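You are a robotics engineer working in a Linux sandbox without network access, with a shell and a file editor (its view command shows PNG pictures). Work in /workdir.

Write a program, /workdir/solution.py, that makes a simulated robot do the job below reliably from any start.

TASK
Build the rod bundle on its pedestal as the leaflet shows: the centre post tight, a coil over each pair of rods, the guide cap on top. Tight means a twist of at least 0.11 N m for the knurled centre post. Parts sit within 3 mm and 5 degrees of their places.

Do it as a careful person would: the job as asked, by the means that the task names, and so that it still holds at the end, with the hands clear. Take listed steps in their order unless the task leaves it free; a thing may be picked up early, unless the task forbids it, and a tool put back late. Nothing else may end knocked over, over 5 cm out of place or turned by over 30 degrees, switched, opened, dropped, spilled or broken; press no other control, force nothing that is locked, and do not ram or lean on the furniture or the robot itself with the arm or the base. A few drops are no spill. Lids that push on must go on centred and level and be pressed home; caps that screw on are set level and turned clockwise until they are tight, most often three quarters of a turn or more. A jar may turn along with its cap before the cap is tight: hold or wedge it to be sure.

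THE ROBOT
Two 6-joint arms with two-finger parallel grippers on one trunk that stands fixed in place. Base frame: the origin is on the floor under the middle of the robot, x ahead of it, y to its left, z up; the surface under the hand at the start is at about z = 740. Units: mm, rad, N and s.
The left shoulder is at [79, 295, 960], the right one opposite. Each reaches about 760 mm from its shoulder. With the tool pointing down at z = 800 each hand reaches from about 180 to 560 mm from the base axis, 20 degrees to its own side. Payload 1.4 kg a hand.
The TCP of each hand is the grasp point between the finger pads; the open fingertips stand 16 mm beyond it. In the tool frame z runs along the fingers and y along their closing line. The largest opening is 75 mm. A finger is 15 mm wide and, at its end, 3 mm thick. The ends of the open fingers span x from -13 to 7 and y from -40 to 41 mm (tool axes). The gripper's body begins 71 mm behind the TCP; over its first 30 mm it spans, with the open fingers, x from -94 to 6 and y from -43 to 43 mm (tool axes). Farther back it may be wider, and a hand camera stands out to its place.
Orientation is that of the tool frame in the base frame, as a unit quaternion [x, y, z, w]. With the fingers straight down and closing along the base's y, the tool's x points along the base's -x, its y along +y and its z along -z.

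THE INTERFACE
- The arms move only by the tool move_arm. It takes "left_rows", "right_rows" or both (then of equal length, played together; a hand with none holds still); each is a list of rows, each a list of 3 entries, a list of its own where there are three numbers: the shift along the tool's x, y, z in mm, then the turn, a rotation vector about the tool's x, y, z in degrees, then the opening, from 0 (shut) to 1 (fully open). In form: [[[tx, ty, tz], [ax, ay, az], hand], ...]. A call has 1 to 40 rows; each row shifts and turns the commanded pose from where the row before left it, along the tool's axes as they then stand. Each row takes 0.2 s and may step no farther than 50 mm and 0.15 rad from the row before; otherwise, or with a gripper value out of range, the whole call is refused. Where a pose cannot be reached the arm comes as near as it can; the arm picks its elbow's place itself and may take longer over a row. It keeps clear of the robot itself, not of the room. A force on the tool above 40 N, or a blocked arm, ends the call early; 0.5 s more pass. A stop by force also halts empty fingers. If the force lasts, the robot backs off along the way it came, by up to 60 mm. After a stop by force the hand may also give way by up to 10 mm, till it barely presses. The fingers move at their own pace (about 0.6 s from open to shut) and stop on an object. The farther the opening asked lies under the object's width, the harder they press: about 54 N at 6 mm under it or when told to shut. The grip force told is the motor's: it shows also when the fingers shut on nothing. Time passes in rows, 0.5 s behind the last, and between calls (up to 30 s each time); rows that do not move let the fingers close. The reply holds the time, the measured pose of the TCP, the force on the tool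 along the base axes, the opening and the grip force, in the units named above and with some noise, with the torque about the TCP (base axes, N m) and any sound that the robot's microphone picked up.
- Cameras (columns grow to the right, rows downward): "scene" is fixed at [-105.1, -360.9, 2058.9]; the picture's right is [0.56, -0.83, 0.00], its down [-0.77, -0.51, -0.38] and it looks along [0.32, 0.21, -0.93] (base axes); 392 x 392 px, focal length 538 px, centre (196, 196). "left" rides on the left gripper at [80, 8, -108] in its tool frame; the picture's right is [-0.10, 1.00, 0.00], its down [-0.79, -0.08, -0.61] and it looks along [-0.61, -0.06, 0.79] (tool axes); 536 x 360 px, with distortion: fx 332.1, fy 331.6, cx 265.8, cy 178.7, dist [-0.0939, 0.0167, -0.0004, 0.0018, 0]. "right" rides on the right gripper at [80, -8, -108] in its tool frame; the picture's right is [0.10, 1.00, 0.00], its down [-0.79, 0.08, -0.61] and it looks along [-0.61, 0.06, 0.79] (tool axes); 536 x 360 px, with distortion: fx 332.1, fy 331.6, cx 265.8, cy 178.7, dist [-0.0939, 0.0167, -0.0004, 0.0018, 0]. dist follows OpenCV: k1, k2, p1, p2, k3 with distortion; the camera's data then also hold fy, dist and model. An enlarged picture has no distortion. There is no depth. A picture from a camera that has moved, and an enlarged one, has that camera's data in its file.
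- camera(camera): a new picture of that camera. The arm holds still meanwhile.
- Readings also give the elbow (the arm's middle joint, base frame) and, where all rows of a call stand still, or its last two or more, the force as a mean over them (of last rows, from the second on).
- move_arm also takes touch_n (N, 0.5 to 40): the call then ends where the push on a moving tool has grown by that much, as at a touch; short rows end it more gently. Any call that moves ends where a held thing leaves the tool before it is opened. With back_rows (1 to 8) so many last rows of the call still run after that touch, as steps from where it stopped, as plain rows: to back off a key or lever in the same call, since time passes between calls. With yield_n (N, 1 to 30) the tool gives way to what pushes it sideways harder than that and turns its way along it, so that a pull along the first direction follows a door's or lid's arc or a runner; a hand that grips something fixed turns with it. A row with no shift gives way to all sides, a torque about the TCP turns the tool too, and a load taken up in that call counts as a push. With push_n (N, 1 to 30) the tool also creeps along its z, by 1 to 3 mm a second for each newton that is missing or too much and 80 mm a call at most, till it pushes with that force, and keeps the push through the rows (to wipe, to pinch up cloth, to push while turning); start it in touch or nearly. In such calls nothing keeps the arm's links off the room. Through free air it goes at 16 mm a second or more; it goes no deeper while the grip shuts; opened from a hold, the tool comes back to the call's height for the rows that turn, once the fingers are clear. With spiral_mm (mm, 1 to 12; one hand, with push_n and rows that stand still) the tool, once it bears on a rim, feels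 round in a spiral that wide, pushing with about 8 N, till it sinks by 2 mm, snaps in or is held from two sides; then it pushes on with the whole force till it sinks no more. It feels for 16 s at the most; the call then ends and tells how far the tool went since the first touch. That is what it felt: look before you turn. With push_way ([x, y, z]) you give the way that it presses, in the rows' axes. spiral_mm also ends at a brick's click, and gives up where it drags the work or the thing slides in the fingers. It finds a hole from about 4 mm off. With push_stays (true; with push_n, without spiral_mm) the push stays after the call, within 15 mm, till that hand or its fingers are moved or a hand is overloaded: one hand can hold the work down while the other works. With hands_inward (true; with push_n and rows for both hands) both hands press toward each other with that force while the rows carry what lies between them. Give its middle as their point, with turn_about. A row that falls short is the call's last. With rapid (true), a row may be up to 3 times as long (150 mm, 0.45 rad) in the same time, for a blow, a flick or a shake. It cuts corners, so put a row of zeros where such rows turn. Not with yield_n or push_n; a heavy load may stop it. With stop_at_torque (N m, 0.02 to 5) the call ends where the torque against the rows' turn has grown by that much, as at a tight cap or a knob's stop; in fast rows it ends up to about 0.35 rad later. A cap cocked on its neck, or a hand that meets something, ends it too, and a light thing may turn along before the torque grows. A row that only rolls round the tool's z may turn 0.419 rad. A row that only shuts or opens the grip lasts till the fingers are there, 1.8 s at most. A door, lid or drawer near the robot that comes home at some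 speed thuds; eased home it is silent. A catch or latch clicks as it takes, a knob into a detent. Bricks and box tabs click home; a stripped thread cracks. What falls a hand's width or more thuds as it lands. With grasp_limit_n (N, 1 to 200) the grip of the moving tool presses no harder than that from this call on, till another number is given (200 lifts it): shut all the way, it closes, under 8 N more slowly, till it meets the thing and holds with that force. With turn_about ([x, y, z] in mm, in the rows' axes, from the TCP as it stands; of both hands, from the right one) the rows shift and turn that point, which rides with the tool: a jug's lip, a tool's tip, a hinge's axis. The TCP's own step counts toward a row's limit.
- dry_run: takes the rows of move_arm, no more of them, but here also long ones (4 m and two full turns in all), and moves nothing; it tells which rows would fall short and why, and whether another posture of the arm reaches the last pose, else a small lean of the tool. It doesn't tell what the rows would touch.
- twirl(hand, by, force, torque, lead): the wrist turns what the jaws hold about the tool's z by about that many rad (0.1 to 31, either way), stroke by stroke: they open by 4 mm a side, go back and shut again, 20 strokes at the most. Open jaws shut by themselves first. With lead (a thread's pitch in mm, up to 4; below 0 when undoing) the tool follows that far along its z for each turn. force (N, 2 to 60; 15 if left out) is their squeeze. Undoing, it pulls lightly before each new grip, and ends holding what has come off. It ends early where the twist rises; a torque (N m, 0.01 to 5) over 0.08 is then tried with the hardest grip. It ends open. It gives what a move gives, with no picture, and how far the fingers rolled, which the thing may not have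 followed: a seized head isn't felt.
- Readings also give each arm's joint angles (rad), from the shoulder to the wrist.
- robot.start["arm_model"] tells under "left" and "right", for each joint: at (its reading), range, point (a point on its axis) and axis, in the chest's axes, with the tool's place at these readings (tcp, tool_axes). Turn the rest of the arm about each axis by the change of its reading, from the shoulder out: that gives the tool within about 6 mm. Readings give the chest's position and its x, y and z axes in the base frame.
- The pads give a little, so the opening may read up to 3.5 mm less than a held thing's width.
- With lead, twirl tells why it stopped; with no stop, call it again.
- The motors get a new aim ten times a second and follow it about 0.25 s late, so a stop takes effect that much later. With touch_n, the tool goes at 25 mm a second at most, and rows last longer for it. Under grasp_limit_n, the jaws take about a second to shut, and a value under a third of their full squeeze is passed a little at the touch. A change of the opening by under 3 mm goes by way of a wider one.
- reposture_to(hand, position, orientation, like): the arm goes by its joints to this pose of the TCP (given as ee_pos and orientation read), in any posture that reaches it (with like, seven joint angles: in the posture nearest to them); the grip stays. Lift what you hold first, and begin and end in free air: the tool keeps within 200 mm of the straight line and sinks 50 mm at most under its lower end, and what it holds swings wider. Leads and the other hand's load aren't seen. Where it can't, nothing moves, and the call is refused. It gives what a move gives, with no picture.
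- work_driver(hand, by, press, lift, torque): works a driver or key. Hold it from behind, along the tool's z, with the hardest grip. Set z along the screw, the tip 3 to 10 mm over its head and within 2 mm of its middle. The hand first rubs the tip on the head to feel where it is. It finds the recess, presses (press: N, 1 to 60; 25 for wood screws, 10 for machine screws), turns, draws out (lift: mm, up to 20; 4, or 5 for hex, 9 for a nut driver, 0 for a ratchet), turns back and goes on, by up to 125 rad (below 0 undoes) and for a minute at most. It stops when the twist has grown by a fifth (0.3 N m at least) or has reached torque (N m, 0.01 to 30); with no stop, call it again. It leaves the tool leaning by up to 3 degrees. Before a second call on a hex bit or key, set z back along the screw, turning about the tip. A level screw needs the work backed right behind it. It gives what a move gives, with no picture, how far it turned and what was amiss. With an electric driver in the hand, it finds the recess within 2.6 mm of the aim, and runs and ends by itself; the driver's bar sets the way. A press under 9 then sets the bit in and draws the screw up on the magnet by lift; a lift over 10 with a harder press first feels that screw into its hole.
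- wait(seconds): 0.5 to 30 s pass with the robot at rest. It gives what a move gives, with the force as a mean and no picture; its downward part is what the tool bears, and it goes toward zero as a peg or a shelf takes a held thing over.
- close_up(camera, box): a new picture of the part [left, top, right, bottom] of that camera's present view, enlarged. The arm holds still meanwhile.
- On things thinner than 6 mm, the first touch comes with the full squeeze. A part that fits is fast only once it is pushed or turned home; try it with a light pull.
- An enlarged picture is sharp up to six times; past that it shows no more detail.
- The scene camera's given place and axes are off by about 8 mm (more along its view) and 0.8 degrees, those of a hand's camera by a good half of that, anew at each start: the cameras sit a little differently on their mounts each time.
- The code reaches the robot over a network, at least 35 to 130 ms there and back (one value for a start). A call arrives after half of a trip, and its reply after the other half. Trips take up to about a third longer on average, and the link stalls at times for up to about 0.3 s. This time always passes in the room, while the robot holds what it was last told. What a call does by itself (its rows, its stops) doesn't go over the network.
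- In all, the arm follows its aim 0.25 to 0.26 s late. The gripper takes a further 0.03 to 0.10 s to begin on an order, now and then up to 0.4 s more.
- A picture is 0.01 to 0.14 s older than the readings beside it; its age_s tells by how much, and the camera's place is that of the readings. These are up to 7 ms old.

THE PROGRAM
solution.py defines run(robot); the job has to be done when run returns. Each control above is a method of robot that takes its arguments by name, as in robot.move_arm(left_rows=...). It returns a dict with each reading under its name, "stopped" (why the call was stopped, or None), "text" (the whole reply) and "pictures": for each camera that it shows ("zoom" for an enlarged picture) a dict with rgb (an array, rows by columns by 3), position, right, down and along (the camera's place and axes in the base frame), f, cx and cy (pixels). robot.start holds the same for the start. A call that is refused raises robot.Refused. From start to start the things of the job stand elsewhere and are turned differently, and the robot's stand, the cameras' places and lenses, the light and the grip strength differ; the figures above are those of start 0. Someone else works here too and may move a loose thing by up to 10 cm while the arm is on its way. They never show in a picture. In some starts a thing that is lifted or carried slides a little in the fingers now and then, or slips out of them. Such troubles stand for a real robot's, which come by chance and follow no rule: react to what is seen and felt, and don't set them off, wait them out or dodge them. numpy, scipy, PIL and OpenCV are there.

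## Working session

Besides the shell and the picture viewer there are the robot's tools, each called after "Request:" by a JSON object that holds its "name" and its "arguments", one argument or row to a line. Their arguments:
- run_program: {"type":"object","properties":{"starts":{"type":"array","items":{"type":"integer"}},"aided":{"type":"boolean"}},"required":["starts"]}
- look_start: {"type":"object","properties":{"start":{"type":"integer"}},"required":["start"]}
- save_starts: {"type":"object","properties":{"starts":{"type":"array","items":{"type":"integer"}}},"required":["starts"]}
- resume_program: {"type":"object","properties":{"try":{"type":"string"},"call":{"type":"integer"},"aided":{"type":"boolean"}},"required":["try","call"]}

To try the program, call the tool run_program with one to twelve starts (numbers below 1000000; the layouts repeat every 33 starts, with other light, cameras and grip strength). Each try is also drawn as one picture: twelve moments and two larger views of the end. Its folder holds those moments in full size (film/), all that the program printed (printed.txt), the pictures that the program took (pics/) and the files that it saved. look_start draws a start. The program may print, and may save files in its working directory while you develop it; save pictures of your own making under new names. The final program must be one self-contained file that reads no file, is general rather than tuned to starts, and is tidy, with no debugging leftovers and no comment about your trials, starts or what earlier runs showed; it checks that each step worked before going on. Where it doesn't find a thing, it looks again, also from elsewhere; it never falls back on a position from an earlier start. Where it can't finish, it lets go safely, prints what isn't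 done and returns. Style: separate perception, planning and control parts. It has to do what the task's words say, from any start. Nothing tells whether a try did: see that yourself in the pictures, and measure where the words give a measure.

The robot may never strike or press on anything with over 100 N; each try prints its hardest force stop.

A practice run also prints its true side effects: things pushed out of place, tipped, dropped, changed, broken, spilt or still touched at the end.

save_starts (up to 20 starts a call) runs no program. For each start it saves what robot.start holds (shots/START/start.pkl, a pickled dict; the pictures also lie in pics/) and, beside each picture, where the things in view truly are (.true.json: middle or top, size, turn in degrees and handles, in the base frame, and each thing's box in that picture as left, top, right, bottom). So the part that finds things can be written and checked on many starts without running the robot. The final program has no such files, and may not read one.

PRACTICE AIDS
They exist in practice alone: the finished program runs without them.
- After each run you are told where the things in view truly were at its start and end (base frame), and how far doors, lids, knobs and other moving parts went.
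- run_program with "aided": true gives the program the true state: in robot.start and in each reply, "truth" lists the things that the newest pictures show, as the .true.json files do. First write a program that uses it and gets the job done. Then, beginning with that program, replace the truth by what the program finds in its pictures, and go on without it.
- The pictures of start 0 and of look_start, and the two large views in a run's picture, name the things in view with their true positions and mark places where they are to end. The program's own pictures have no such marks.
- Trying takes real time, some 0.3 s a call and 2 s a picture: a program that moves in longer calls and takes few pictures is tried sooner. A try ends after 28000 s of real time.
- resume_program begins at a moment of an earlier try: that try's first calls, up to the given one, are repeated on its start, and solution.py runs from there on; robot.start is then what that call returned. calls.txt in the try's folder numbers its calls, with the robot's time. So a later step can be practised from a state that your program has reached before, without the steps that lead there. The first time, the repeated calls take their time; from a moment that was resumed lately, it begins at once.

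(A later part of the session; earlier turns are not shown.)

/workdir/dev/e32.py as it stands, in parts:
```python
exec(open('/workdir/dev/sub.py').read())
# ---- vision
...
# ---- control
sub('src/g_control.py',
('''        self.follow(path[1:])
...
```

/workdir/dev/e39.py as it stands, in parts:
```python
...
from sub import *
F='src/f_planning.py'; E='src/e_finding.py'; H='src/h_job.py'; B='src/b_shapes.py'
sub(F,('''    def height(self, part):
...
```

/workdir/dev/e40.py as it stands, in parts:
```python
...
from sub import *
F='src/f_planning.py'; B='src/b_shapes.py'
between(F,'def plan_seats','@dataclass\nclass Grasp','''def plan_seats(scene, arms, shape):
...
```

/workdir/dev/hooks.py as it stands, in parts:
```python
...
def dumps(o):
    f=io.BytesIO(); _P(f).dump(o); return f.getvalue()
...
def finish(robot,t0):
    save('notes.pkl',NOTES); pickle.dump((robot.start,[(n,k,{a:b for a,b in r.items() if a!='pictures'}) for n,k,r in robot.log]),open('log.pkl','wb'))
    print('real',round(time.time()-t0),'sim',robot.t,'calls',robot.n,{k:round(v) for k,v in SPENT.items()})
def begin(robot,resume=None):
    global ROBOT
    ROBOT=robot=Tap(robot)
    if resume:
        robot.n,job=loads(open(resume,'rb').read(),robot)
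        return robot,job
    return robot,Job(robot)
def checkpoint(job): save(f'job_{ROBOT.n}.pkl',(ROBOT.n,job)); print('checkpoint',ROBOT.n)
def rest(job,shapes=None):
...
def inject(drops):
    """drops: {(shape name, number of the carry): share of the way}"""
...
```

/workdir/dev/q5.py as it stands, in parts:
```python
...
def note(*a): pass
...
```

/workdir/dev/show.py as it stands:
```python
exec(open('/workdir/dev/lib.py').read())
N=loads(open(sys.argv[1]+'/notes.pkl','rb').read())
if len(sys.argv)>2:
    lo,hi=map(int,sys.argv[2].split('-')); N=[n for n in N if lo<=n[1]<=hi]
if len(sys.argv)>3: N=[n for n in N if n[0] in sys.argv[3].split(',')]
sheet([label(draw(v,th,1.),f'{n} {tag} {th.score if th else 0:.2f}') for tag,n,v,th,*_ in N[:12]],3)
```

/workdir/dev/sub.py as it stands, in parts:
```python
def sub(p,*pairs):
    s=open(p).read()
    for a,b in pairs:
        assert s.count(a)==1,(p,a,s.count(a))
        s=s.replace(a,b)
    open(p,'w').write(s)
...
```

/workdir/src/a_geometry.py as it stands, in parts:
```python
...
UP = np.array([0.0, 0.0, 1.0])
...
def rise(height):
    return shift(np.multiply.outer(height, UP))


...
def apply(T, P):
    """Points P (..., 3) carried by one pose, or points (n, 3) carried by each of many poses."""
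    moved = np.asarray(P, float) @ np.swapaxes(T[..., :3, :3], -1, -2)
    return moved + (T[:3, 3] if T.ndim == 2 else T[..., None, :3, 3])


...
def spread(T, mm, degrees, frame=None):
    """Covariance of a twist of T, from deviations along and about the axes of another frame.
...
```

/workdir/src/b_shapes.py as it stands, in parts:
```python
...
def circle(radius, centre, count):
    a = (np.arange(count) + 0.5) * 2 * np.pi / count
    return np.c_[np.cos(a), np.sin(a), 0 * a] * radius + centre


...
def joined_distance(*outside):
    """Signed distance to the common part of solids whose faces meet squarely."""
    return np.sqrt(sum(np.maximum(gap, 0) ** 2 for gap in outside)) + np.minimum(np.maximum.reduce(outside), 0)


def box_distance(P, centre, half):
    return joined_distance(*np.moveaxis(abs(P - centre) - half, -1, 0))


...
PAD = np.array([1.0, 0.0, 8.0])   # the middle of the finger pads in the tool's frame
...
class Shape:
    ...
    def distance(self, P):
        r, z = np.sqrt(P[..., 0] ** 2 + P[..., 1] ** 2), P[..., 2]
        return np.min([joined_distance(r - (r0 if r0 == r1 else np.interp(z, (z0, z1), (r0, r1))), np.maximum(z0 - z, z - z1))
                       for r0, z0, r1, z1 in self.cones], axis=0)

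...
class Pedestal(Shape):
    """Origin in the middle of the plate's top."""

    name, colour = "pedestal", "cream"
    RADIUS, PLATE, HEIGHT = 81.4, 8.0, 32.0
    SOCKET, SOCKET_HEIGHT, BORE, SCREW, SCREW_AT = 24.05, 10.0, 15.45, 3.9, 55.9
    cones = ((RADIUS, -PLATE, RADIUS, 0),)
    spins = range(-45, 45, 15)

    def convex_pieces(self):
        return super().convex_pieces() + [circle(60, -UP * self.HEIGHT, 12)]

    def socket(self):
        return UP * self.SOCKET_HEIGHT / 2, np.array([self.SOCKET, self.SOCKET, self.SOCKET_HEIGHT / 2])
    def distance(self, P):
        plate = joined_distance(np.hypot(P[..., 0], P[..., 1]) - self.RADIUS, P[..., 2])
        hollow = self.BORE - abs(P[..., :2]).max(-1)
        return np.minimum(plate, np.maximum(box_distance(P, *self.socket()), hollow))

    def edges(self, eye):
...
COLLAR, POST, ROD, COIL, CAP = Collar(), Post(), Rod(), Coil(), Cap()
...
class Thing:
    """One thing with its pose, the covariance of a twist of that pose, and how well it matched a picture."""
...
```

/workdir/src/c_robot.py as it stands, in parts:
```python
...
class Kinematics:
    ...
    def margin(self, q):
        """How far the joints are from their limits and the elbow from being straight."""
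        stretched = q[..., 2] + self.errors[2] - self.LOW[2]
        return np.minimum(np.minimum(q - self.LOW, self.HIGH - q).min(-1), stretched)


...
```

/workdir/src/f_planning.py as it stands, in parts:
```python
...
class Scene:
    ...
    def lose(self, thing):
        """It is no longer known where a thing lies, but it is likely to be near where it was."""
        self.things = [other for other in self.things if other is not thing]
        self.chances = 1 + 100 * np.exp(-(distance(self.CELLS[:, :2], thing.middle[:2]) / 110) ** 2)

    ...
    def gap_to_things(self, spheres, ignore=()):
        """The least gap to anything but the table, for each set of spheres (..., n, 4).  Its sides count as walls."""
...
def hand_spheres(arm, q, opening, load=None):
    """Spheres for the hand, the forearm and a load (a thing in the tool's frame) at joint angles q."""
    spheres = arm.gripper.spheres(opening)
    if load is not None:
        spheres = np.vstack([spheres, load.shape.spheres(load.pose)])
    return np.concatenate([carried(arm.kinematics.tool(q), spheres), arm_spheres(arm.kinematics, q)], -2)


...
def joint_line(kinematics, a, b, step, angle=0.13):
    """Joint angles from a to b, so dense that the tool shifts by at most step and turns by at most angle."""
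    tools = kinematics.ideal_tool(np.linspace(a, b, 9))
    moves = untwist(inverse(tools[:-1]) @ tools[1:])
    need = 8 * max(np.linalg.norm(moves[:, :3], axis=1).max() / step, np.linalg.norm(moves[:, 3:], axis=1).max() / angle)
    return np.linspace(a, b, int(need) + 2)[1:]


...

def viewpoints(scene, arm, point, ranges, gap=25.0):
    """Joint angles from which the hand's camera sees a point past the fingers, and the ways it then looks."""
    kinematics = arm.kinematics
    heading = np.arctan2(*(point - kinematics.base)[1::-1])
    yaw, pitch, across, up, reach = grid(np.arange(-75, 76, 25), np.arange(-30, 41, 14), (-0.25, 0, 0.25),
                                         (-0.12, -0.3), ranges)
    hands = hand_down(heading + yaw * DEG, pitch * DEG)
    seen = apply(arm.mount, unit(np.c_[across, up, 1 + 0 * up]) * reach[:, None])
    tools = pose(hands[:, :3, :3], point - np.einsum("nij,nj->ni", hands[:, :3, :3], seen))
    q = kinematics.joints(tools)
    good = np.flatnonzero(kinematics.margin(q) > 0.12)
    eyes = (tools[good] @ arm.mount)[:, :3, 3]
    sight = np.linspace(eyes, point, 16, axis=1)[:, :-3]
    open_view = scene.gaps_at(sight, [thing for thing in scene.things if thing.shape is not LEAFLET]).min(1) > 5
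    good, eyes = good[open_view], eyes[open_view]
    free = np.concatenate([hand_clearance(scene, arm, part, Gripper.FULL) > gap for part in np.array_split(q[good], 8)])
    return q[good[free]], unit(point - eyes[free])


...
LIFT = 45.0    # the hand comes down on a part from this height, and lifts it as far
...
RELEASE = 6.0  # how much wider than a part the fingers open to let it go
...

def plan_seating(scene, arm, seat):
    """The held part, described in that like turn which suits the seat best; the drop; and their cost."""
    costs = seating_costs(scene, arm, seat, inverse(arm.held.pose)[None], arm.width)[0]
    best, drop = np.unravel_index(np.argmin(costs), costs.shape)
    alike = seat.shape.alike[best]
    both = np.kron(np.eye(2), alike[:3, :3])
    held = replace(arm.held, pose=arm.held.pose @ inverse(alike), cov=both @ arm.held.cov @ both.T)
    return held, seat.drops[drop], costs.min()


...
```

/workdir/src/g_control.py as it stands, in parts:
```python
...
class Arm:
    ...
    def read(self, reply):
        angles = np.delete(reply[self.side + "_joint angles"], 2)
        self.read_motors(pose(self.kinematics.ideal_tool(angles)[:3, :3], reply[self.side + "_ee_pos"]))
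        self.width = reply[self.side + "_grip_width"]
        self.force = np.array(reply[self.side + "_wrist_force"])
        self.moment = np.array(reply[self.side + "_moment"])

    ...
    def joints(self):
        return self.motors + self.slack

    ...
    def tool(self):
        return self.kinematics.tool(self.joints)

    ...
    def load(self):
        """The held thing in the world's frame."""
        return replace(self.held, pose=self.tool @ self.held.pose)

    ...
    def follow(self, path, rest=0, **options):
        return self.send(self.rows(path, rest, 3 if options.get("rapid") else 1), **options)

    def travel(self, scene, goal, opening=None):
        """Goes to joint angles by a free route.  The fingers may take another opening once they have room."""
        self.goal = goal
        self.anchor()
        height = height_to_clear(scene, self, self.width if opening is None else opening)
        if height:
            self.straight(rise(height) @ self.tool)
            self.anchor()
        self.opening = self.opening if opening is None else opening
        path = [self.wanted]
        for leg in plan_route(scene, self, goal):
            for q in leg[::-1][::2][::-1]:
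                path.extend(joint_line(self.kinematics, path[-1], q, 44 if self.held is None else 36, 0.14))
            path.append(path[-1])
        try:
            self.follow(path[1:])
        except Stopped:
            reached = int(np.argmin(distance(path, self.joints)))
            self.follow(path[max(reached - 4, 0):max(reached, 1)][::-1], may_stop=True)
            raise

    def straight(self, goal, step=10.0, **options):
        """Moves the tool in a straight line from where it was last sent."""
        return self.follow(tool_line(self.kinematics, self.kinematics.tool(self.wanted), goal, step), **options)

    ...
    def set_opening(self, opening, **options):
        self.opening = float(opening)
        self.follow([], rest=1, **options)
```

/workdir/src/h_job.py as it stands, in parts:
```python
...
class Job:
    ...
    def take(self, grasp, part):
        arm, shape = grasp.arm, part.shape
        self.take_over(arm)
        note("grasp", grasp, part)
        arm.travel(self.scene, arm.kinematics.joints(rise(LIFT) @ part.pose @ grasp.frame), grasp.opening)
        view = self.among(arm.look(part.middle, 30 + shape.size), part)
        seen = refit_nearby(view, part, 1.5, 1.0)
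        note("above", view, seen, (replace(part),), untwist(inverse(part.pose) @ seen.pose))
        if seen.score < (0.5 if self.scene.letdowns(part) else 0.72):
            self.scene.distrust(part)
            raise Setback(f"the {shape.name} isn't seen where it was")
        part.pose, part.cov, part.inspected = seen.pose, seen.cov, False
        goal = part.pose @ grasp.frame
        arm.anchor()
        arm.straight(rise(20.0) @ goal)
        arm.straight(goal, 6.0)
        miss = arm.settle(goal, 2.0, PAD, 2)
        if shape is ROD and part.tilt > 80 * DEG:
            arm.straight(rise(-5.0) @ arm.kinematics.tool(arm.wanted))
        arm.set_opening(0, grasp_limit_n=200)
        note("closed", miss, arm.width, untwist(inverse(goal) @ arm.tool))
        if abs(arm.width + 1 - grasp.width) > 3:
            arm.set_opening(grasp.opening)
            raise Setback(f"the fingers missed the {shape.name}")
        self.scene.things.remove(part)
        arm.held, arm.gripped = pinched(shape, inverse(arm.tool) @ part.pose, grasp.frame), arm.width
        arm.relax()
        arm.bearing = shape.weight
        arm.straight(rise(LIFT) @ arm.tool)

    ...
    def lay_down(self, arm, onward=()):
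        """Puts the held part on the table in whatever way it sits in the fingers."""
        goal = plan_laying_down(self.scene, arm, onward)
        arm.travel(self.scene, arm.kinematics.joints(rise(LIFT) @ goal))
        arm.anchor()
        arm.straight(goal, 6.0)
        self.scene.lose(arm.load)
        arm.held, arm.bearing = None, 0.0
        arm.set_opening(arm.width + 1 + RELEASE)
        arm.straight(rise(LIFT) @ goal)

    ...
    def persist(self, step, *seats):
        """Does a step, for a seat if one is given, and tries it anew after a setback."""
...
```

```bash
cd /workdir; grep -H "^real" runs/029*/printed.txt runs/030*/printed.txt runs/031*/printed.txt; grep -v " see: \| tip: \| held: \|confirm" runs/031_start71/printed.txt | cut -c1-150 | tail -75; python dev/show.py runs/031_start71 254-300 search,stray1,stray2
```

```text
runs/029_start66/printed.txt:real 1159 sim 737.0 calls 407 {'move_arm': 919, 'close_up': 101}
runs/030_start71/printed.txt:real 322 sim 244.3 calls 147 {'move_arm': 240, 'close_up': 46}
runs/030_start84/printed.txt:real 1465 sim 890.6 calls 466 {'move_arm': 1155, 'close_up': 120}
runs/030_start91/printed.txt:real 1327 sim 828.5 calls 479 {'move_arm': 1104, 'close_up': 117}
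runs/031_start71/printed.txt:real 1289 sim 1153.5 calls 603 {'move_arm': 979, 'close_up': 145}
[459 838s] search: 
[464 850s] stray1: rod [486.4 -28.5 748.8] tilt 89.8 sc 0.27/13
[464 850s] stray2: rod [486.4 -28.5 748.8] tilt 89.8 sc 0.27/13
Setback: the rod isn't where it was
[467 861s] search: 
[469 863s] search: 
[471 865s] search: 
[474 874s] search: 
[476 878s] search: 
[478 884s] search: 
[481 894s] search: 
[484 900s] search: 
[486 903s] search: 
Setback: no rod is to be seen
[489 908s] search: 
[491 912s] search: 
[494 920s] search: 
[496 923s] search: 
[499 928s] search: 
[502 935s] search: 
[504 937s] search: 
[507 945s] search: 
[509 948s] search: 
Setback: no rod is to be seen
[512 954s] search: 
[514 960s] search: 
[517 967s] search: 
[519 970s] search: 
[522 976s] search: 
[524 979s] search: 
[527 985s] search: 
[529 988s] search: 
[532 994s] search: 
Setback: no rod is to be seen
[535 1000s] search: 
[538 1008s] search: 
[541 1015s] search: 
[544 1023s] search: 
[546 1027s] search: 
[548 1030s] search: 
[551 1035s] search: 
[553 1039s] search: 
[555 1044s] search: 
Setback: no rod is to be seen
[558 1054s] search: 
[560 1059s] search: 
[563 1064s] search: 
[566 1071s] search: 
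[568 1076s] search: 
[570 1083s] search: 
[573 1089s] search: 
[575 1092s] search: 
[577 1095s] search: 
Setback: no rod is to be seen
[580 1100s] search: 
[583 1108s] search: 
[586 1115s] search: 
[589 1121s] search: 
[592 1127s] search: 
[594 1134s] search: 
[597 1142s] search: 
[600 1148s] search: 
[603 1154s] search: 
Setback: no rod is to be seen
Traceback (most recent call last):
  File "solution.py", line 2840, in run
    rest(job)
    ~~~~^^^^^
  File "solution.py", line 2814, in rest
    job.persist(job.screw_on if shape is POST else job.fit,seat); checkpoint(job)
    ~~~~~~~~~~~^^^^^^^^^^^^^^^^^^^^^^^^^^^^^^^^^^^^^^^^^^^^^^^^^
  File "solution.py", line 2695, in persist
    raise Unfinished(reason)
<run_path>.Unfinished: no rod is to be seen
real 1289 sim 1153.5 calls 603 {'move_arm': 979, 'close_up': 145}
```

View /workdir/v/a.png

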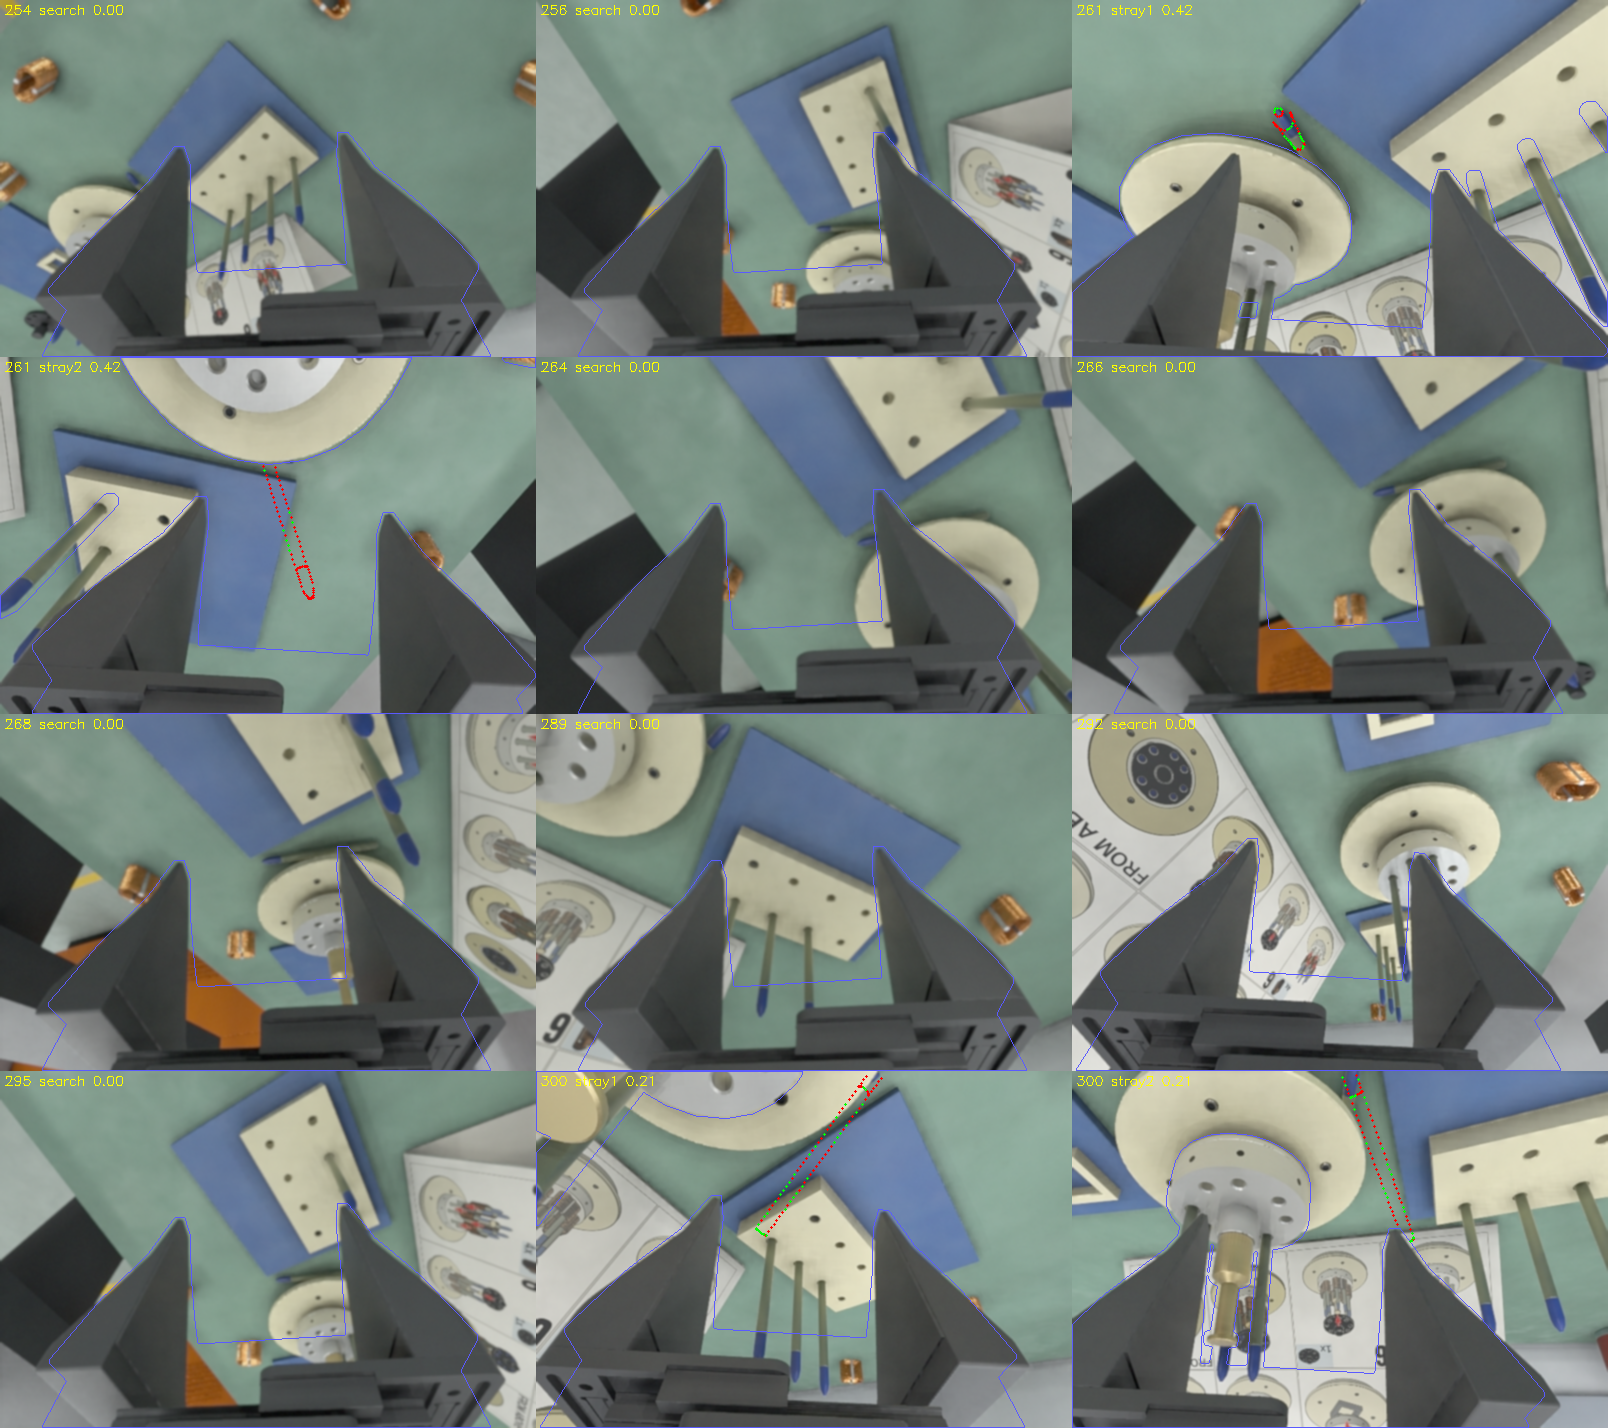

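```bash
cd /workdir; grep -l "slipped\|left the\|leaves" runs/*/printed.txt; grep -h -B6 -A3 "STOP" runs/02[5-8]*/printed.txt | grep -v " see: \| tip: " | cut -c1-220 | head -80
```

```text
runs/017_start29/printed.txt
runs/023_start29/printed.txt
runs/028_start38/printed.txt
[96 155s] turn: 0.62 False 21.40 [-3. -9.  9.]
[102 170s] turn: 1.24 False 21.20 [-11.   5.   1.]
[107 183s] turn: 1.87 False 21.10 [-11.  -3.   5.]
[113 197s] turn: 2.49 False 21.20 [-15.  -7.   4.]
[120 212s] turn: 3.11 False 21.10 [-17.  -8.   5.]
[127 228s] turn: 3.73 False 21.00 [  2. -16.   4.]
   [132] move_arm {'rapid': True, 'stop_at_torque': 0.08} STOP: stopped in row 8 (right hand): the torque grew by the amount asked; the commanded pose is now the measured one | right joints allow a turn about the tool's 
[132 238s] turn: 3.97 True 21.60 [  7.   4. -11.]
[142 248s] tighten: [ 0. 14. 20. 44.]
--
[123 204s] turn: 2.10 False 21.60 [-8.  9.  6.]
[128 216s] turn: 2.45 False 21.10 [-9.  6.  5.]
[133 227s] turn: 2.80 False 21.40 [-13.   4.   0.]
[139 239s] turn: 3.15 False 21.20 [-8.  9.  3.]
[144 249s] turn: 3.50 False 21.50 [-6. 10.  4.]
[149 259s] turn: 3.85 False 21.60 [-11.   8.   7.]
   [156] move_arm {'rapid': True, 'stop_at_torque': 0.08} STOP: stopped in row 5 (right hand): the torque grew by the amount asked; the commanded pose is now the measured one | right joints allow a turn about the tool's 
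[156 269s] turn: 4.04 True 21.10 [ 3.  4. -9.]
[169 283s] tighten: [ 0. 12. 17. 19. 22. 23. 41.]
--
[53 79s] stock: post [302.5 -21.1 774. ] tilt 0.3 sc 0.95/104
[53 79s] stock: cap [ 278.4 -235.5  761.3] tilt 0.2 sc 0.88/222
[53 79s] stock: coil [470.2 318.9 751.1] tilt 96.1 sc 1.00/76
[53 79s] stock: coil [526.9  87.5 754.1] tilt 87.2 sc 0.59/45
[53 79s] stock: coil [380.9 453.4 760.1] tilt 0.4 sc 0.88/67
[53 79s] stock: coil [684.1 240.4 754.8] tilt 82.0 sc 0.99/75
   [55] move_arm {} STOP: stopped in row 10 (right hand): the arm was blocked; the commanded pose is now the measured one | right joints allow a turn about the tool's z of: [0.524, -1.222] / the right forearm leant on so
Setback: stopped in row 10 (right hand): the arm was blocked; the commanded pose is now the measured one
[57 89s] inspect: collar [ 543.1 -686.1  776.3] tilt 18.5 sc 0.04/11
[57 89s] inspect: collar [ 562.2 -726.8  782.8] tilt 16.6 sc 0.10/28
[57 89s] inspect: collar [ 552.  -728.1  790.4] tilt 91.7 sc 0.20/27
[59 93s] inspect1: collar [ 526.1 -722.4  790.8] tilt 138.1 sc 0.05/8
[59 93s] inspect2: collar [ 526.1 -722.4  790.8] tilt 138.1 sc 0.05/8
Setback: the collar isn't where it was
[61 99s] search: 
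   [62] move_arm {} STOP: stopped in row 19 (right hand): the arm was blocked (forearm on something outside); the commanded pose is now the measured one | right joints allow a turn about the tool's z of: [2.967, -1.222] 
Setback: stopped in row 19 (right hand): the arm was blocked (forearm on something outside); the commanded pose is now the measured one
   [63] move_arm {} STOP: stopped in row 4 (right hand): the arm was blocked (forearm on something outside); the commanded pose is now the measured one | right joints allow a turn about the tool's z of: [2.793, -1.396] /
Setback: stopped in row 4 (right hand): the arm was blocked (forearm on something outside); the commanded pose is now the measured one
   [64] move_arm {} STOP: stopped in row 2 (right hand): the arm was blocked; the commanded pose is now the measured one | right joints allow a turn about the tool's z of: [2.793, -1.222] / the right forearm leant on som
Setback: stopped in row 2 (right hand): the arm was blocked; the commanded pose is now the measured one
   [65] move_arm {} STOP: stopped in row 3 (right hand): the arm was blocked (forearm on something outside); the commanded pose is now the measured one | right joints allow a turn about the tool's z of: [2.793, -1.222] /
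Setback: stopped in row 3 (right hand): the arm was blocked (forearm on something outside); the commanded pose is now the measured one
   [66] move_arm {} STOP: stopped in row 5 (right hand): the arm was blocked; the commanded pose is now the measured one | right joints allow a turn about the tool's z of: [2.618, -1.571] / the right forearm leant on som
Setback: stopped in row 5 (right hand): the arm was blocked; the commanded pose is now the measured one
Traceback (most recent call last):
  File "solution.py", line 2592, in run
--
[133 227s] turn: 2.10 False 21.50 [-10.  10.   5.]
[139 239s] turn: 2.45 False 21.60 [ 0. -8.  4.]
[144 249s] turn: 2.80 False 21.60 [1. 4. 6.]
[149 260s] turn: 3.15 False 21.60 [-9. -3.  7.]
[154 271s] turn: 3.50 False 21.40 [-8. 21.  3.]
[159 281s] turn: 3.85 False 21.20 [ 7. -8.  2.]
   [164] move_arm {'rapid': True, 'stop_at_torque': 0.08} STOP: stopped in row 4 (right hand): the torque grew by the amount asked; the commanded pose is now the measured one | right joints allow a turn about the tool's 
[164 290s] turn: 4.04 True 21.50 [  0.  -2. -21.]
[177 305s] tighten: [ 0. 11. 17. 14. 19. 22. 25. 52.]
```

```bash
cd /workdir; for r in 017_start29 023_start29 028_start38; do echo == $r; grep -B7 -A4 "slipped\|left the\|leaves" runs/$r/printed.txt | grep -v " see: \| tip: " | cut -c1-230 | head -24; done; ls runs/028_start38; tail -30 runs/028_start38/printed.txt | cut -c1-150
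```

```text
== 017_start29
checkpoint 143
4 ['0.03/0.5', '0.07/0.6', '0.06/0.6', '0.04/0.4'] w 21.2 grip 14.4 F [3.3 0.8 0.6] [-1.88  1.51 16.96]
[154 321s] post: post [386.2 -13.4 859.1] tilt 0.2 sc 0.86 [ 0.4  1.  20. ] [(805.0, 89.0), (859.0, 97.0)]
5 ['0.05/0.5', '0.01/0.4', '0.06/0.3', '0.05/0.4'] w 21.4 grip 10.2 F [1.5 0.8 0.5] [-1.75  0.67 16.25]
[163 345s] post: post [386.4 -13.6 858.7] tilt 0.1 sc 0.88 [ 0.4  0.9 19.4] [(805.0, 89.0), (858.0, -127.0)]
6 ['0.05/0.7', '0.08/0.8', '0.16/1.4', '0.11/1.0'] w 21.4 grip 14.4 F [3.9 2.  0.9] [-1.47  0.99 15.87]
[173 370s] post: post [386.4 -13.4 858.3] tilt 0.3 sc 0.86 [ 0.4  1.  18.9] [(805.0, 89.0), (858.0, 156.0)]
   [176] move_arm {} STOP: stopped in row 11 (right hand): the held thing left the tool; the commanded pose is now the measured one | right joints allow a turn about the tool's z of: [2.967, -1.222] / stopped in row 11 (right hand
Traceback (most recent call last):
  File "solution.py", line 1701, in run
    r=arm.follow(k.joints(rise(-3.)@post.pose@part)); out.append(f'{arm.moment[2]:.2f}/{(arm.wanted-arm.joints)[5]/DEG:.1f}')
  File "solution.py", line 1363, in follow
    return self.send(self.rows(path), **options)
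           ~~~~~~~~~^^^^^^^^^^^^^^^^^^^^^^^^^^^^
  File "solution.py", line 1341, in send
    raise Stopped(reply["stopped"] or "a pose was out of reach")
<run_path>.Stopped: stopped in row 11 (right hand): the held thing left the tool; the commanded pose is now the measured one
real 339 sim 376.8 calls 176
== 023_start29
[373 646s] inspect: coil [491.3 217.6 755.3] tilt 84.7 sc 0.02/1
[373 646s] inspect: coil [484.6 199.9 759.7] tilt 8.3 sc 0.82/37
[373 646s] inspect: coil [484.6 199.9 759.7] tilt 8.3 sc 0.82/37
[373 646s] grasp: left cost 9.8 w 20/44 pitch 30 h 7 coil [484.6 199.9 759.7] tilt 8.3 sc 0.82/104
[375 648s] above: coil [483.3 200.4 760. ] tilt 9.8 sc 0.74/23 [-0.2  1.4  0.2  2.3  0.4  0.1]
[379 653s] closed: 1.76 19.20 [-1.3 -0.7  0.8  0.  -0.2  0.1]
[381 656s] place: coil [355.9 -10.6 823.1] 56 7.79
   [382] move_arm {} STOP: stopped in row 12 (left hand): the held thing left the tool; the commanded pose is now the measured one | left joints allow a turn about the tool's z of: [1.396, -2.793] / heard: thud / stopped in row 12
Setback: stopped in row 12 (left hand): the held thing left the tool; the commanded pose is now the measured one
[385 664s] search: 
Setback: no coil can be taken
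Setback: no coil can be taken
Setback: no coil can be taken
== 028_start38
checkpoint 73
[75 117s] rack: rack [498.1 123.7 756.3] tilt 0.2 sc 0.95/42
[75 117s] grasp: right cost 6.1 w 7/23 pitch 30 h 82 rod [488.6  63.4 809.1] tilt 0.0 sc 0.00/0
[77 124s] above: rod [485.1  58.4 808.7] tilt 0.2 sc 0.93/67 [-3.7 -5.2 -0.3 -0.2  0.1  0. ]
[81 129s] closed: 1.55 6.30 [ 0.3 -1.   1.5  0.1  0.2  0.2]
[83 131s] place: rod [ 488.1 -136.   786. ] 0 3.23
[86 135s] DROPPED: 0.00 rod [485.4  56.  891. ] tilt 1.0 sc 0.00/0
Setback: the rod slipped out of the fingers
[92 147s] confirm: rod [ 487.8 -135.5  846. ] tilt 0.3 sc 0.21/20 [-0.   0.5 -0.  -0.2 -0.  -0. ] 0.22 True
--
[123 201s] confirm: rod [ 487.2 -136.6  845.9] tilt 1.1 sc 0.85/70 [ 0.  -0.1 -0.2  0.3 -0.7 -0. ] 0.22 True
checkpoint 123
[125 208s] grasp: left cost 8.7 w 7/31 pitch 40 h 64 rod [464.5 174.8 809.5] tilt 0.0 sc 0.00/0
[127 211s] above: rod [461.5 173.1 809.2] tilt 0.0 sc 0.91/83 [-3.  -1.7 -0.3  0.  -0.  -0. ]
[132 216s] closed: 1.66 6.70 [-1.7  0.8  0.3 -0.   0.  -0. ]
[134 219s] place: rod [ 506.4 -117.1  786.2] 8 5.76
[137 227s] DROPPED: 0.50 rod [523.7  36.9 917.5] tilt 1.1 sc 0.00/0
Setback: the rod slipped out of the fingers
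[144 242s] confirm: rod [ 506.2 -116.2  846.1] tilt 1.1 sc 0.38/18 [ 0.  -0.1  0.  -1.2  0.  -0. ] 0.22 True
--
[180 300s] confirm: rod [ 505.5 -115.7  845.6] tilt 1.5 sc 0.98/81 [ 0.   0.1 -0.6 -1.4 -0.6  0. ] 0.22 True
checkpoint 180
[182 307s] grasp: right cost 9.8 w 7/31 pitch 40 h 64 rod [531.6  72.7 809.1] tilt 0.0 sc 0.00/0
[184 313s] above: rod [531.5  69.7 809.7] tilt 2.3 sc 0.93/85 [ 0.6 -0.7  0.7  2.2 -0.7  0. ]
calls.txt
film
film.png
job_123.pkl
job_180.pkl
job_302.pkl
job_361.pkl
job_428.pkl
job_53.pkl
job_73.pkl
log.pkl
notes.pkl
pics
printed.txt
solution.py
[377 696s] search: 
[381 706s] stray1: rod [498.1 113.9 769.8] tilt 90.3 sc 0.92/98
[381 706s] stray2: rod [498.1 113.9 769.8] tilt 90.3 sc 0.92/98
[381 706s] grasp: left cost 11.9 w 7/31 pitch -50 h 107 rod [498.1 113.9 769.8] tilt 90.3 sc 0.92/101
[383 713s] above: rod [496.4 114.3 769.6] tilt 91.0 sc 0.84/73 [-0.6  1.1 -0.  -0.7  0.7 -0. ]
[388 719s] closed: 1.69 6.30 [ 0.7 -0.1  2.1 -0.4 -0.9 -0.2]
[394 729s] swung: rod [493.2 125.7 873.9] tilt 59.8 sc 0.64/28 6.40
[394 729s] held: rod [493.3 125.6 873.9] tilt 59.9 sc 0.59/26 [-0.   0.   0.  -0.  -0.1 -0. ]
[394 729s] place: rod [487.5  56.3 750.1] 0 4.05
[397 735s] DROPPED: 0.70 rod [484.4  85.6 870.1] tilt 17.5 sc 0.59/26
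Setback: the rod slipped out of the fingers
[402 741s] search: 
[404 743s] search: 
[409 761s] stray1: rod [ 391.9 -172.   748.8] tilt 91.9 sc 0.72/56
[409 761s] stray2: rod [ 391.9 -172.   748.8] tilt 91.9 sc 0.72/56
[409 761s] grasp: right cost 16.1 w 7/17 pitch -50 h 47 rod [ 391.9 -172.   748.8] tilt 91.9 sc 0.72/75
[411 772s] above: rod [ 389.8 -168.5  744.3] tilt 89.5 sc 1.00/44 [ 7.  -1.1  3.9  0.6 -2.4  0. ]
[417 779s] closed: 1.36 6.30 [ 1.3  2.   2.  -0.1 -0.1  0.2]
[419 782s] place: rod [ 449.7 -117.9  785.9] 8 10.15
[421 791s] held: rod [ 452.3 -118.3  889.5] tilt 0.5 sc 0.71/44 [-0.3 -0.   0.1 -0.   0.4 -0.5]
[421 791s] see: collar [ 480.4 -109.1  807. ] tilt 0.4 sc 0.93/154 [ 2.5 -1.4  1.4 -0.3 -0.2 -0.4]
[422 793s] peck: [ -2.2  -0.7 -10.4] [ 2.5  3.3 -0.6]
[423 793s] held: rod [ 451.5 -118.7  857. ] tilt 0.7 sc 0.78/43 [0.7 0.  0.5 0.  1.  0.3]
[423 793s] see: collar [ 479.4 -107.9  806.6] tilt 0.4 sc 0.93/176 [ 1.6 -0.1  1.  -0.3 -0.1 -0.3]
[424 795s] sink: [ 0.5 -2.9  9.6] 8.00 [ 0.  -0.8  1.7]
[428 798s] see: pedestal [ 479.6 -107.3  758.2] tilt 0.2 sc 0.96/89 [ 1.6  0.2  2.2 -0.1 -0.  -0.1]
[428 798s] see: collar [ 477.6 -107.3  805.4] tilt 0.3 sc 0.94/176 [-0.2  0.5 -0.2 -0.2 -0.   0. ]
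[428 798s] confirm: rod [ 449.4 -117.7  845.9] tilt 0.3 sc 0.82/46 [ 0.   0.1 -0.  -0.3 -0.   0. ] 0.22 True
checkpoint 428
real 1259 sim 798.2 calls 428 {'move_arm': 917, 'close_up': 161}
```

```bash
cd /workdir; python - <<'E'
import pickle,json,glob
names=set()
for f in glob.glob('shots/*/pics/*.true.json'):
    d=json.load(open(f))
    for t in (d if isinstance(d,list) else d.get('things',[])): names.add(t['name'])
print(names)
E
cat dev/sub.py
```

```text
{'guide cap', 'rod board', 'setting pedestal', 'knurled centre post', 'blue-tipped rod', 'rod collar', 'tied copper coil'}
def sub(p,*pairs):
    s=open(p).read()
    for a,b in pairs:
        assert s.count(a)==1,(p,a,s.count(a))
        s=s.replace(a,b)
    open(p,'w').write(s)
def between(p,a,b,new):
    s=open(p).read(); i=s.index(a); j=s.index(b,i) if b else len(s)
    open(p,'w').write(s[:i]+new+s[j:])
```

```bash
cd /workdir; python - <<'E'
import pickle,json,glob
d=json.load(open(glob.glob('shots/0/pics/*scene.true.json')[0]))
print(json.dumps(d)[:2500])
E
python - <<'E'
import pickle,glob,numpy as np
for f in sorted(glob.glob('/workdir/runs/*/log.pkl')):
    try: start,log=pickle.load(open(f,'rb'))
    except Exception as e: continue
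    seen={}
    for n,k,r in log:
        for t in r.get('truth',[]) or []:
            if isinstance(t,dict) and t['name'] in('setting pedestal','rod board','collar board'):
                seen.setdefault(t['name'],set()).add((tuple(t['centre']),t['yaw']))
    print(f.split('/')[-2],{k:len(v) for k,v in seen.items()})
E
```

```text
{"time_s": 0.0, "things": [{"name": "rod collar", "centre": [233.0, -294.0, 772.0], "size": [88.0, 88.0, 65.0], "yaw": -3.0, "tilt": 0, "foot_top_z": [740.0, 805.0], "box": [229, 260, 265, 298]}, {"name": "blue-tipped rod", "centre": [386.0, 212.0, 810.0], "size": [8.0, 8.0, 120.0], "yaw": -90.0, "tilt": 0, "foot_top_z": [750.0, 870.0], "box": [113, 109, 121, 131]}, {"name": "blue-tipped rod", "centre": [386.0, 174.0, 810.0], "size": [8.0, 8.0, 120.0], "yaw": -90.0, "tilt": 0, "foot_top_z": [750.0, 870.0], "box": [125, 116, 132, 138]}, {"name": "blue-tipped rod", "centre": [386.0, 136.0, 810.0], "size": [8.0, 8.0, 120.0], "yaw": -90.0, "tilt": 0, "foot_top_z": [750.0, 870.0], "box": [137, 123, 144, 145]}, {"name": "blue-tipped rod", "centre": [386.0, 98.0, 810.0], "size": [8.0, 8.0, 120.0], "yaw": -90.0, "tilt": 0, "foot_top_z": [750.0, 870.0], "box": [149, 131, 155, 152]}, {"name": "blue-tipped rod", "centre": [430.0, 212.0, 810.0], "size": [8.0, 8.0, 120.0], "yaw": -90.0, "tilt": 0, "foot_top_z": [750.0, 870.0], "box": [124, 97, 131, 119]}, {"name": "blue-tipped rod", "centre": [430.0, 174.0, 810.0], "size": [8.0, 8.0, 120.0], "yaw": -90.0, "tilt": 0, "foot_top_z": [750.0, 870.0], "box": [136, 104, 142, 126]}, {"name": "blue-tipped rod", "centre": [430.0, 136.0, 810.0], "size": [8.0, 8.0, 120.0], "yaw": -90.0, "tilt": 0, "foot_top_z": [750.0, 870.0], "box": [148, 111, 153, 133]}, {"name": "blue-tipped rod", "centre": [430.0, 98.0, 810.0],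 "size": [8.0, 8.0, 120.0], "yaw": -90.0, "tilt": 0, "foot_top_z": [750.0, 870.0], "box": [160, 118, 165, 140]}, {"name": "tied copper coil", "centre": [251.0, 206.0, 757.0], "size": [20.0, 39.0, 34.0], "yaw": -172.0, "tilt": 0, "foot_top_z": [740.0, 774.0], "box": [83, 162, 99, 177]}, {"name": "tied copper coil", "centre": [271.0, -23.0, 757.0], "size": [20.0, 39.0, 34.0], "yaw": 6.0, "tilt": 0, "foot_top_z": [740.0, 774.0], "box": [158, 201, 173, 216]}, {"name": "tied copper coil", "centre": [391.0, 296.0, 757.0], "size": [20.0, 39.0, 34.0], "yaw": -88.0, "tilt": 0, "foot_top_z": [740.0, 774.0], "box": [90, 106, 104, 123]}, {"name": "tied copper coil", "centre": [331.0, 234.0, 765.0], "size": [20.0, 39.0, 34.0], "yaw": 180.0, "tilt": 0, "foot_top_z": [748.0, 782.0], "box": [93, 132, 108, 148]}, {"name": "guide cap", "centre": [424.0, -371.0, 765.0], "size": [78.0, 78.0, 34.0], "yaw": 78.0, "tilt": 0, "foot_top_z": [748.0, 782.0], "box": [297, 220, 328, 250]}, {"name": "knurled centre post", "centre": [421.0, -153.0, 76
010_start17 {}
010_start29 {}
012_start29 {}
013_start29 {}
014_start29 {}
015_start29 {'setting pedestal': 1}
016_start29 {'setting pedestal': 1}
017_start29 {'setting pedestal': 1}
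018_start29 {'setting pedestal': 1, 'rod board': 1}
019_start29 {'setting pedestal': 1, 'rod board': 1, 'collar board': 1}
020_start29 {'rod board': 1, 'setting pedestal': 1}
021_start29 {'rod board': 1}
022_start29 {'rod board': 1, 'setting pedestal': 1}
023_start29 {'rod board': 1, 'setting pedestal': 1}
024_start29 {'rod board': 1, 'collar board': 1, 'setting pedestal': 1}
026_start18 {'rod board': 1, 'collar board': 1, 'setting pedestal': 1}
026_start25 {'setting pedestal': 1, 'rod board': 2, 'collar board': 1}
027_start51 {'rod board': 1, 'collar board': 1, 'setting pedestal': 1}
027_start58 {'rod board': 11, 'collar board': 1, 'setting pedestal': 1}
028_start38 {'rod board': 4, 'collar board': 1, 'setting pedestal': 1}
029_start66 {'setting pedestal': 1, 'rod board': 1, 'collar board': 1}
030_start71 {'rod board': 1, 'collar board': 1, 'setting pedestal': 1}
030_start84 {'rod board': 2, 'collar board': 1, 'setting pedestal': 1}
030_start91 {'setting pedestal': 1, 'rod board': 2, 'collar board': 1}
031_start71 {'collar board': 1, 'setting pedestal': 1, 'rod board': 2}
```

```bash
cd /workdir; python - <<'E'
import pickle,glob,numpy as np
for f in ['026_start25','027_start58','028_start38','030_start84','030_start91']:
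    start,log=pickle.load(open(f'runs/{f}/log.pkl','rb')); last=None; print(f)
    for i,(n,k,r) in enumerate(log):
        for t in r.get('truth',[]) or []:
            if t['name']=='rod board':
                v=(t['centre'],t['yaw'],t['tilt'])
                if v!=last: print('  ',i+1,v)
                last=v
E
```

```text
026_start25
   2 ([517.0, 148.0, 753.0], -86.0, 0)
   225 ([516.0, 148.0, 753.0], -86.0, 0)
027_start58
   1 ([517.0, 148.0, 753.0], -86.0, 0)
   246 ([501.0, 156.0, 753.0], -98.0, 0)
   247 ([501.0, 157.0, 753.0], -98.0, 0)
   248 ([486.0, 147.0, 753.0], -99.0, 0)
   249 ([485.0, 145.0, 753.0], -99.0, 0)
   269 ([465.0, 129.0, 753.0], -92.0, 0)
   275 ([465.0, 132.0, 753.0], -91.0, 0)
   277 ([463.0, 131.0, 753.0], -91.0, 0)
   292 ([457.0, 141.0, 753.0], -89.0, 0)
   320 ([455.0, 141.0, 753.0], -90.0, 0)
   373 ([455.0, 140.0, 753.0], -90.0, 0)
028_start38
   1 ([472.0, 112.0, 753.0], -79.0, 0)
   188 ([473.0, 111.0, 753.0], -78.0, 0)
   289 ([472.0, 111.0, 753.0], -78.0, 0)
   308 ([472.0, 109.0, 753.0], -78.0, 0)
030_start84
   1 ([414.0, 197.0, 753.0], -86.0, 0)
   256 ([414.0, 196.0, 753.0], -86.0, 0)
   386 ([414.0, 197.0, 753.0], -86.0, 0)
030_start91
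   2 ([517.0, 148.0, 753.0], -86.0, 0)
   194 ([516.0, 148.0, 753.0], -86.0, 0)
   238 ([517.0, 148.0, 753.0], -86.0, 0)
```

```bash
cd /workdir; rm -rf src_old8; cp -r src src_old8; cat > dev/e41.py <<'E'
exec(open('/workdir/dev/sub.py').read())
sub('src/b_shapes.py',
('''    RADIUS, PLATE, HEIGHT = 81.4, 8.0, 32.0
''','''    RADIUS, PLATE, HEIGHT, STEM = 81.4, 8.0, 32.0, 62.0
'''),
('[circle(60, -UP * self.HEIGHT, 12)]','[circle(self.STEM, -UP * self.HEIGHT, 12)]'),
('''        plate = joined_distance(np.hypot(P[..., 0], P[..., 1]) - self.RADIUS, P[..., 2])
        hollow = self.BORE - abs(P[..., :2]).max(-1)
        return np.minimum(plate, np.maximum(box_distance(P, *self.socket()), hollow))
''','''        stem = joined_distance(np.hypot(P[..., 0], P[..., 1]) - self.STEM, P[..., 2])
        socket = np.maximum(box_distance(P, *self.socket()), self.BORE - abs(P[..., :2]).max(-1))
        return np.min([super().distance(P), stem, socket], axis=0)
'''))
sub('src/f_planning.py',
('''def viewpoints(scene''','''def paced(scene, arm, path):
    """A path with shorter steps where it comes near things, as the arm strays from it at speed."""
    gaps = scene.gap_to_things(hand_spheres(arm, np.array(path), max(arm.opening, arm.width), arm.held))
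    steps = np.interp([gaps[i:i + 3].min() for i in range(len(path) - 1)], (10, 28), (16, 50))
    return np.vstack([joint_line(arm.kinematics, a, b, step, step / 300) for a, b, step in zip(path, path[1:], steps)])


def viewpoints(scene'''),
('''def plan_seating(scene''','''def plan_hover(grasp, part):
    """Joint angles from which the hand comes down on a part: over all of it, if that is within reach."""
    goal, kinematics = part.pose @ grasp.frame, grasp.arm.kinematics
    over = apply(part.pose, part.shape.corners)[:, 2].max() + 18 - apply(goal, PAD)[2]
    q = kinematics.joints(rise(np.linspace(max(over, LIFT), LIFT, 4)) @ goal)
    return q[np.argmax(kinematics.margin(q) > 0.05)]


def plan_seating(scene'''))
sub('src/g_control.py',
('''        try:
            self.follow(path[1:])
        except Stopped:
            reached = int(np.argmin(distance(path, self.joints)))
            self.follow(path[max(reached - 4, 0):max(reached, 1)][::-1], may_stop=True)
            raise
''','''        try:
            self.follow(paced(scene, self, path))
            note("arrived", len(path) - 1, len(paced(scene, self, path)), self.tool[:3, 3] - self.kinematics.tool(goal)[:3, 3])
        except Stopped:
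            reached = int(np.argmin(distance(path, self.joints)))
            self.follow(path[max(reached - 4, 0):max(reached, 1)][::-1], may_stop=True)
            raise
'''))
sub('src/h_job.py',
('''        arm.travel(self.scene, arm.kinematics.joints(rise(LIFT) @ part.pose @ grasp.frame), grasp.opening)
''','''        arm.travel(self.scene, plan_hover(grasp, part), grasp.opening)
'''),
('''        arm.straight(rise(20.0) @ goal)
        arm.straight(goal, 6.0)
        miss''','''        arm.straight(rise(arm.tool[2, 3] - goal[2, 3] - 5) @ goal)
        arm.straight(rise(20.0) @ goal)
        arm.straight(goal, 6.0)
        miss'''),
('''        self.scene.lose(arm.load)
        arm.held, arm.bearing = None, 0.0
        arm.set_opening(arm.width + 1 + RELEASE)
''','''        self.scene.things.append(Thing(arm.held.shape, arm.load.pose, spread(arm.load.pose, 3, 3)))
        arm.held, arm.bearing = None, 0.0
        arm.set_opening(arm.width + 1 + RELEASE)
'''))
E
python dev/e41.py; cat > dev/m7.py <<'E'
def run(robot):
    t0=time.time(); robot,job=begin(robot)
    inject({('post',1):0.6,('coil',1):0.5,('coil',4):0.9,('cap',1):0.5})
    try:
        job.persist(job.prepare); checkpoint(job)
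        for t in job.scene.things:
            if t.shape is not ROD: note('stock',t)
        rest(job)
    except Exception: traceback.print_exc(file=sys.stdout)
    finish(robot,t0)
E
./build.sh dev/m7.py; cat dev/q5.py
```

```text
2859 solution.py
exec(open('/workdir/dev/lib.py').read())
def note(*a): pass
ims=[]
for run,jobs in (('028_start38',(123,180,302,361,428)),('027_start58',(385,))):
    N=loads(open(f'runs/{run}/notes.pkl','rb').read())
    start,log=pickle.load(open(f'runs/{run}/log.pkl','rb'))
    def truth(n):
        return [np.round(t['centre']).tolist() for t in log[n-1][2]['truth'] if 'tipped' in t['name'] and (t['tilt']>8)]
    for tag,n,v,*_ in N:
        if tag!='search': continue
        j=max([k for k in jobs if k<n] or [jobs[0]])
        _,job=loads(open(f'runs/{run}/job_{j}.pkl','rb').read()); sc=job.scene; sc.gone=[]; sc.chances=np.ones(len(sc.CELLS))
        sc.things=[t for t in sc.things if t.fitted or t.shape is not ROD or sc.holder(t) is not t]
        # rods in the rack as they truly are
        racked=[t for t in sc.loose(ROD)]
        sc.things=[t for t in sc.things if t not in racked]
        before=list(sc.things); t=time.time()
        update_rods(sc,v,job.arms[0].palette.masks(v))
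        new=[t for t in sc.things if t not in before]
        print(run[:3],n,truth(n),'racked',sum(sc.holder(t) is not t for t in new),[(t.middle.round().tolist(),round(t.tilt/DEG),round(t.score,2),t.found) for t in new if sc.holder(t) is t],round(time.time()-t,1))
t=time.time(); sc.lose(Thing(ROD,shift((600,-100,800))))
for k in range(6):
    arm,q,clear=plan_search(sc,job.arms); print(arm.side,q,(clear@sc.chances/sc.chances.sum()).round(2),clear@sc.CELLS/clear.sum(),round(time.time()-t,1)); sc.chances*=1-.7*clear
```

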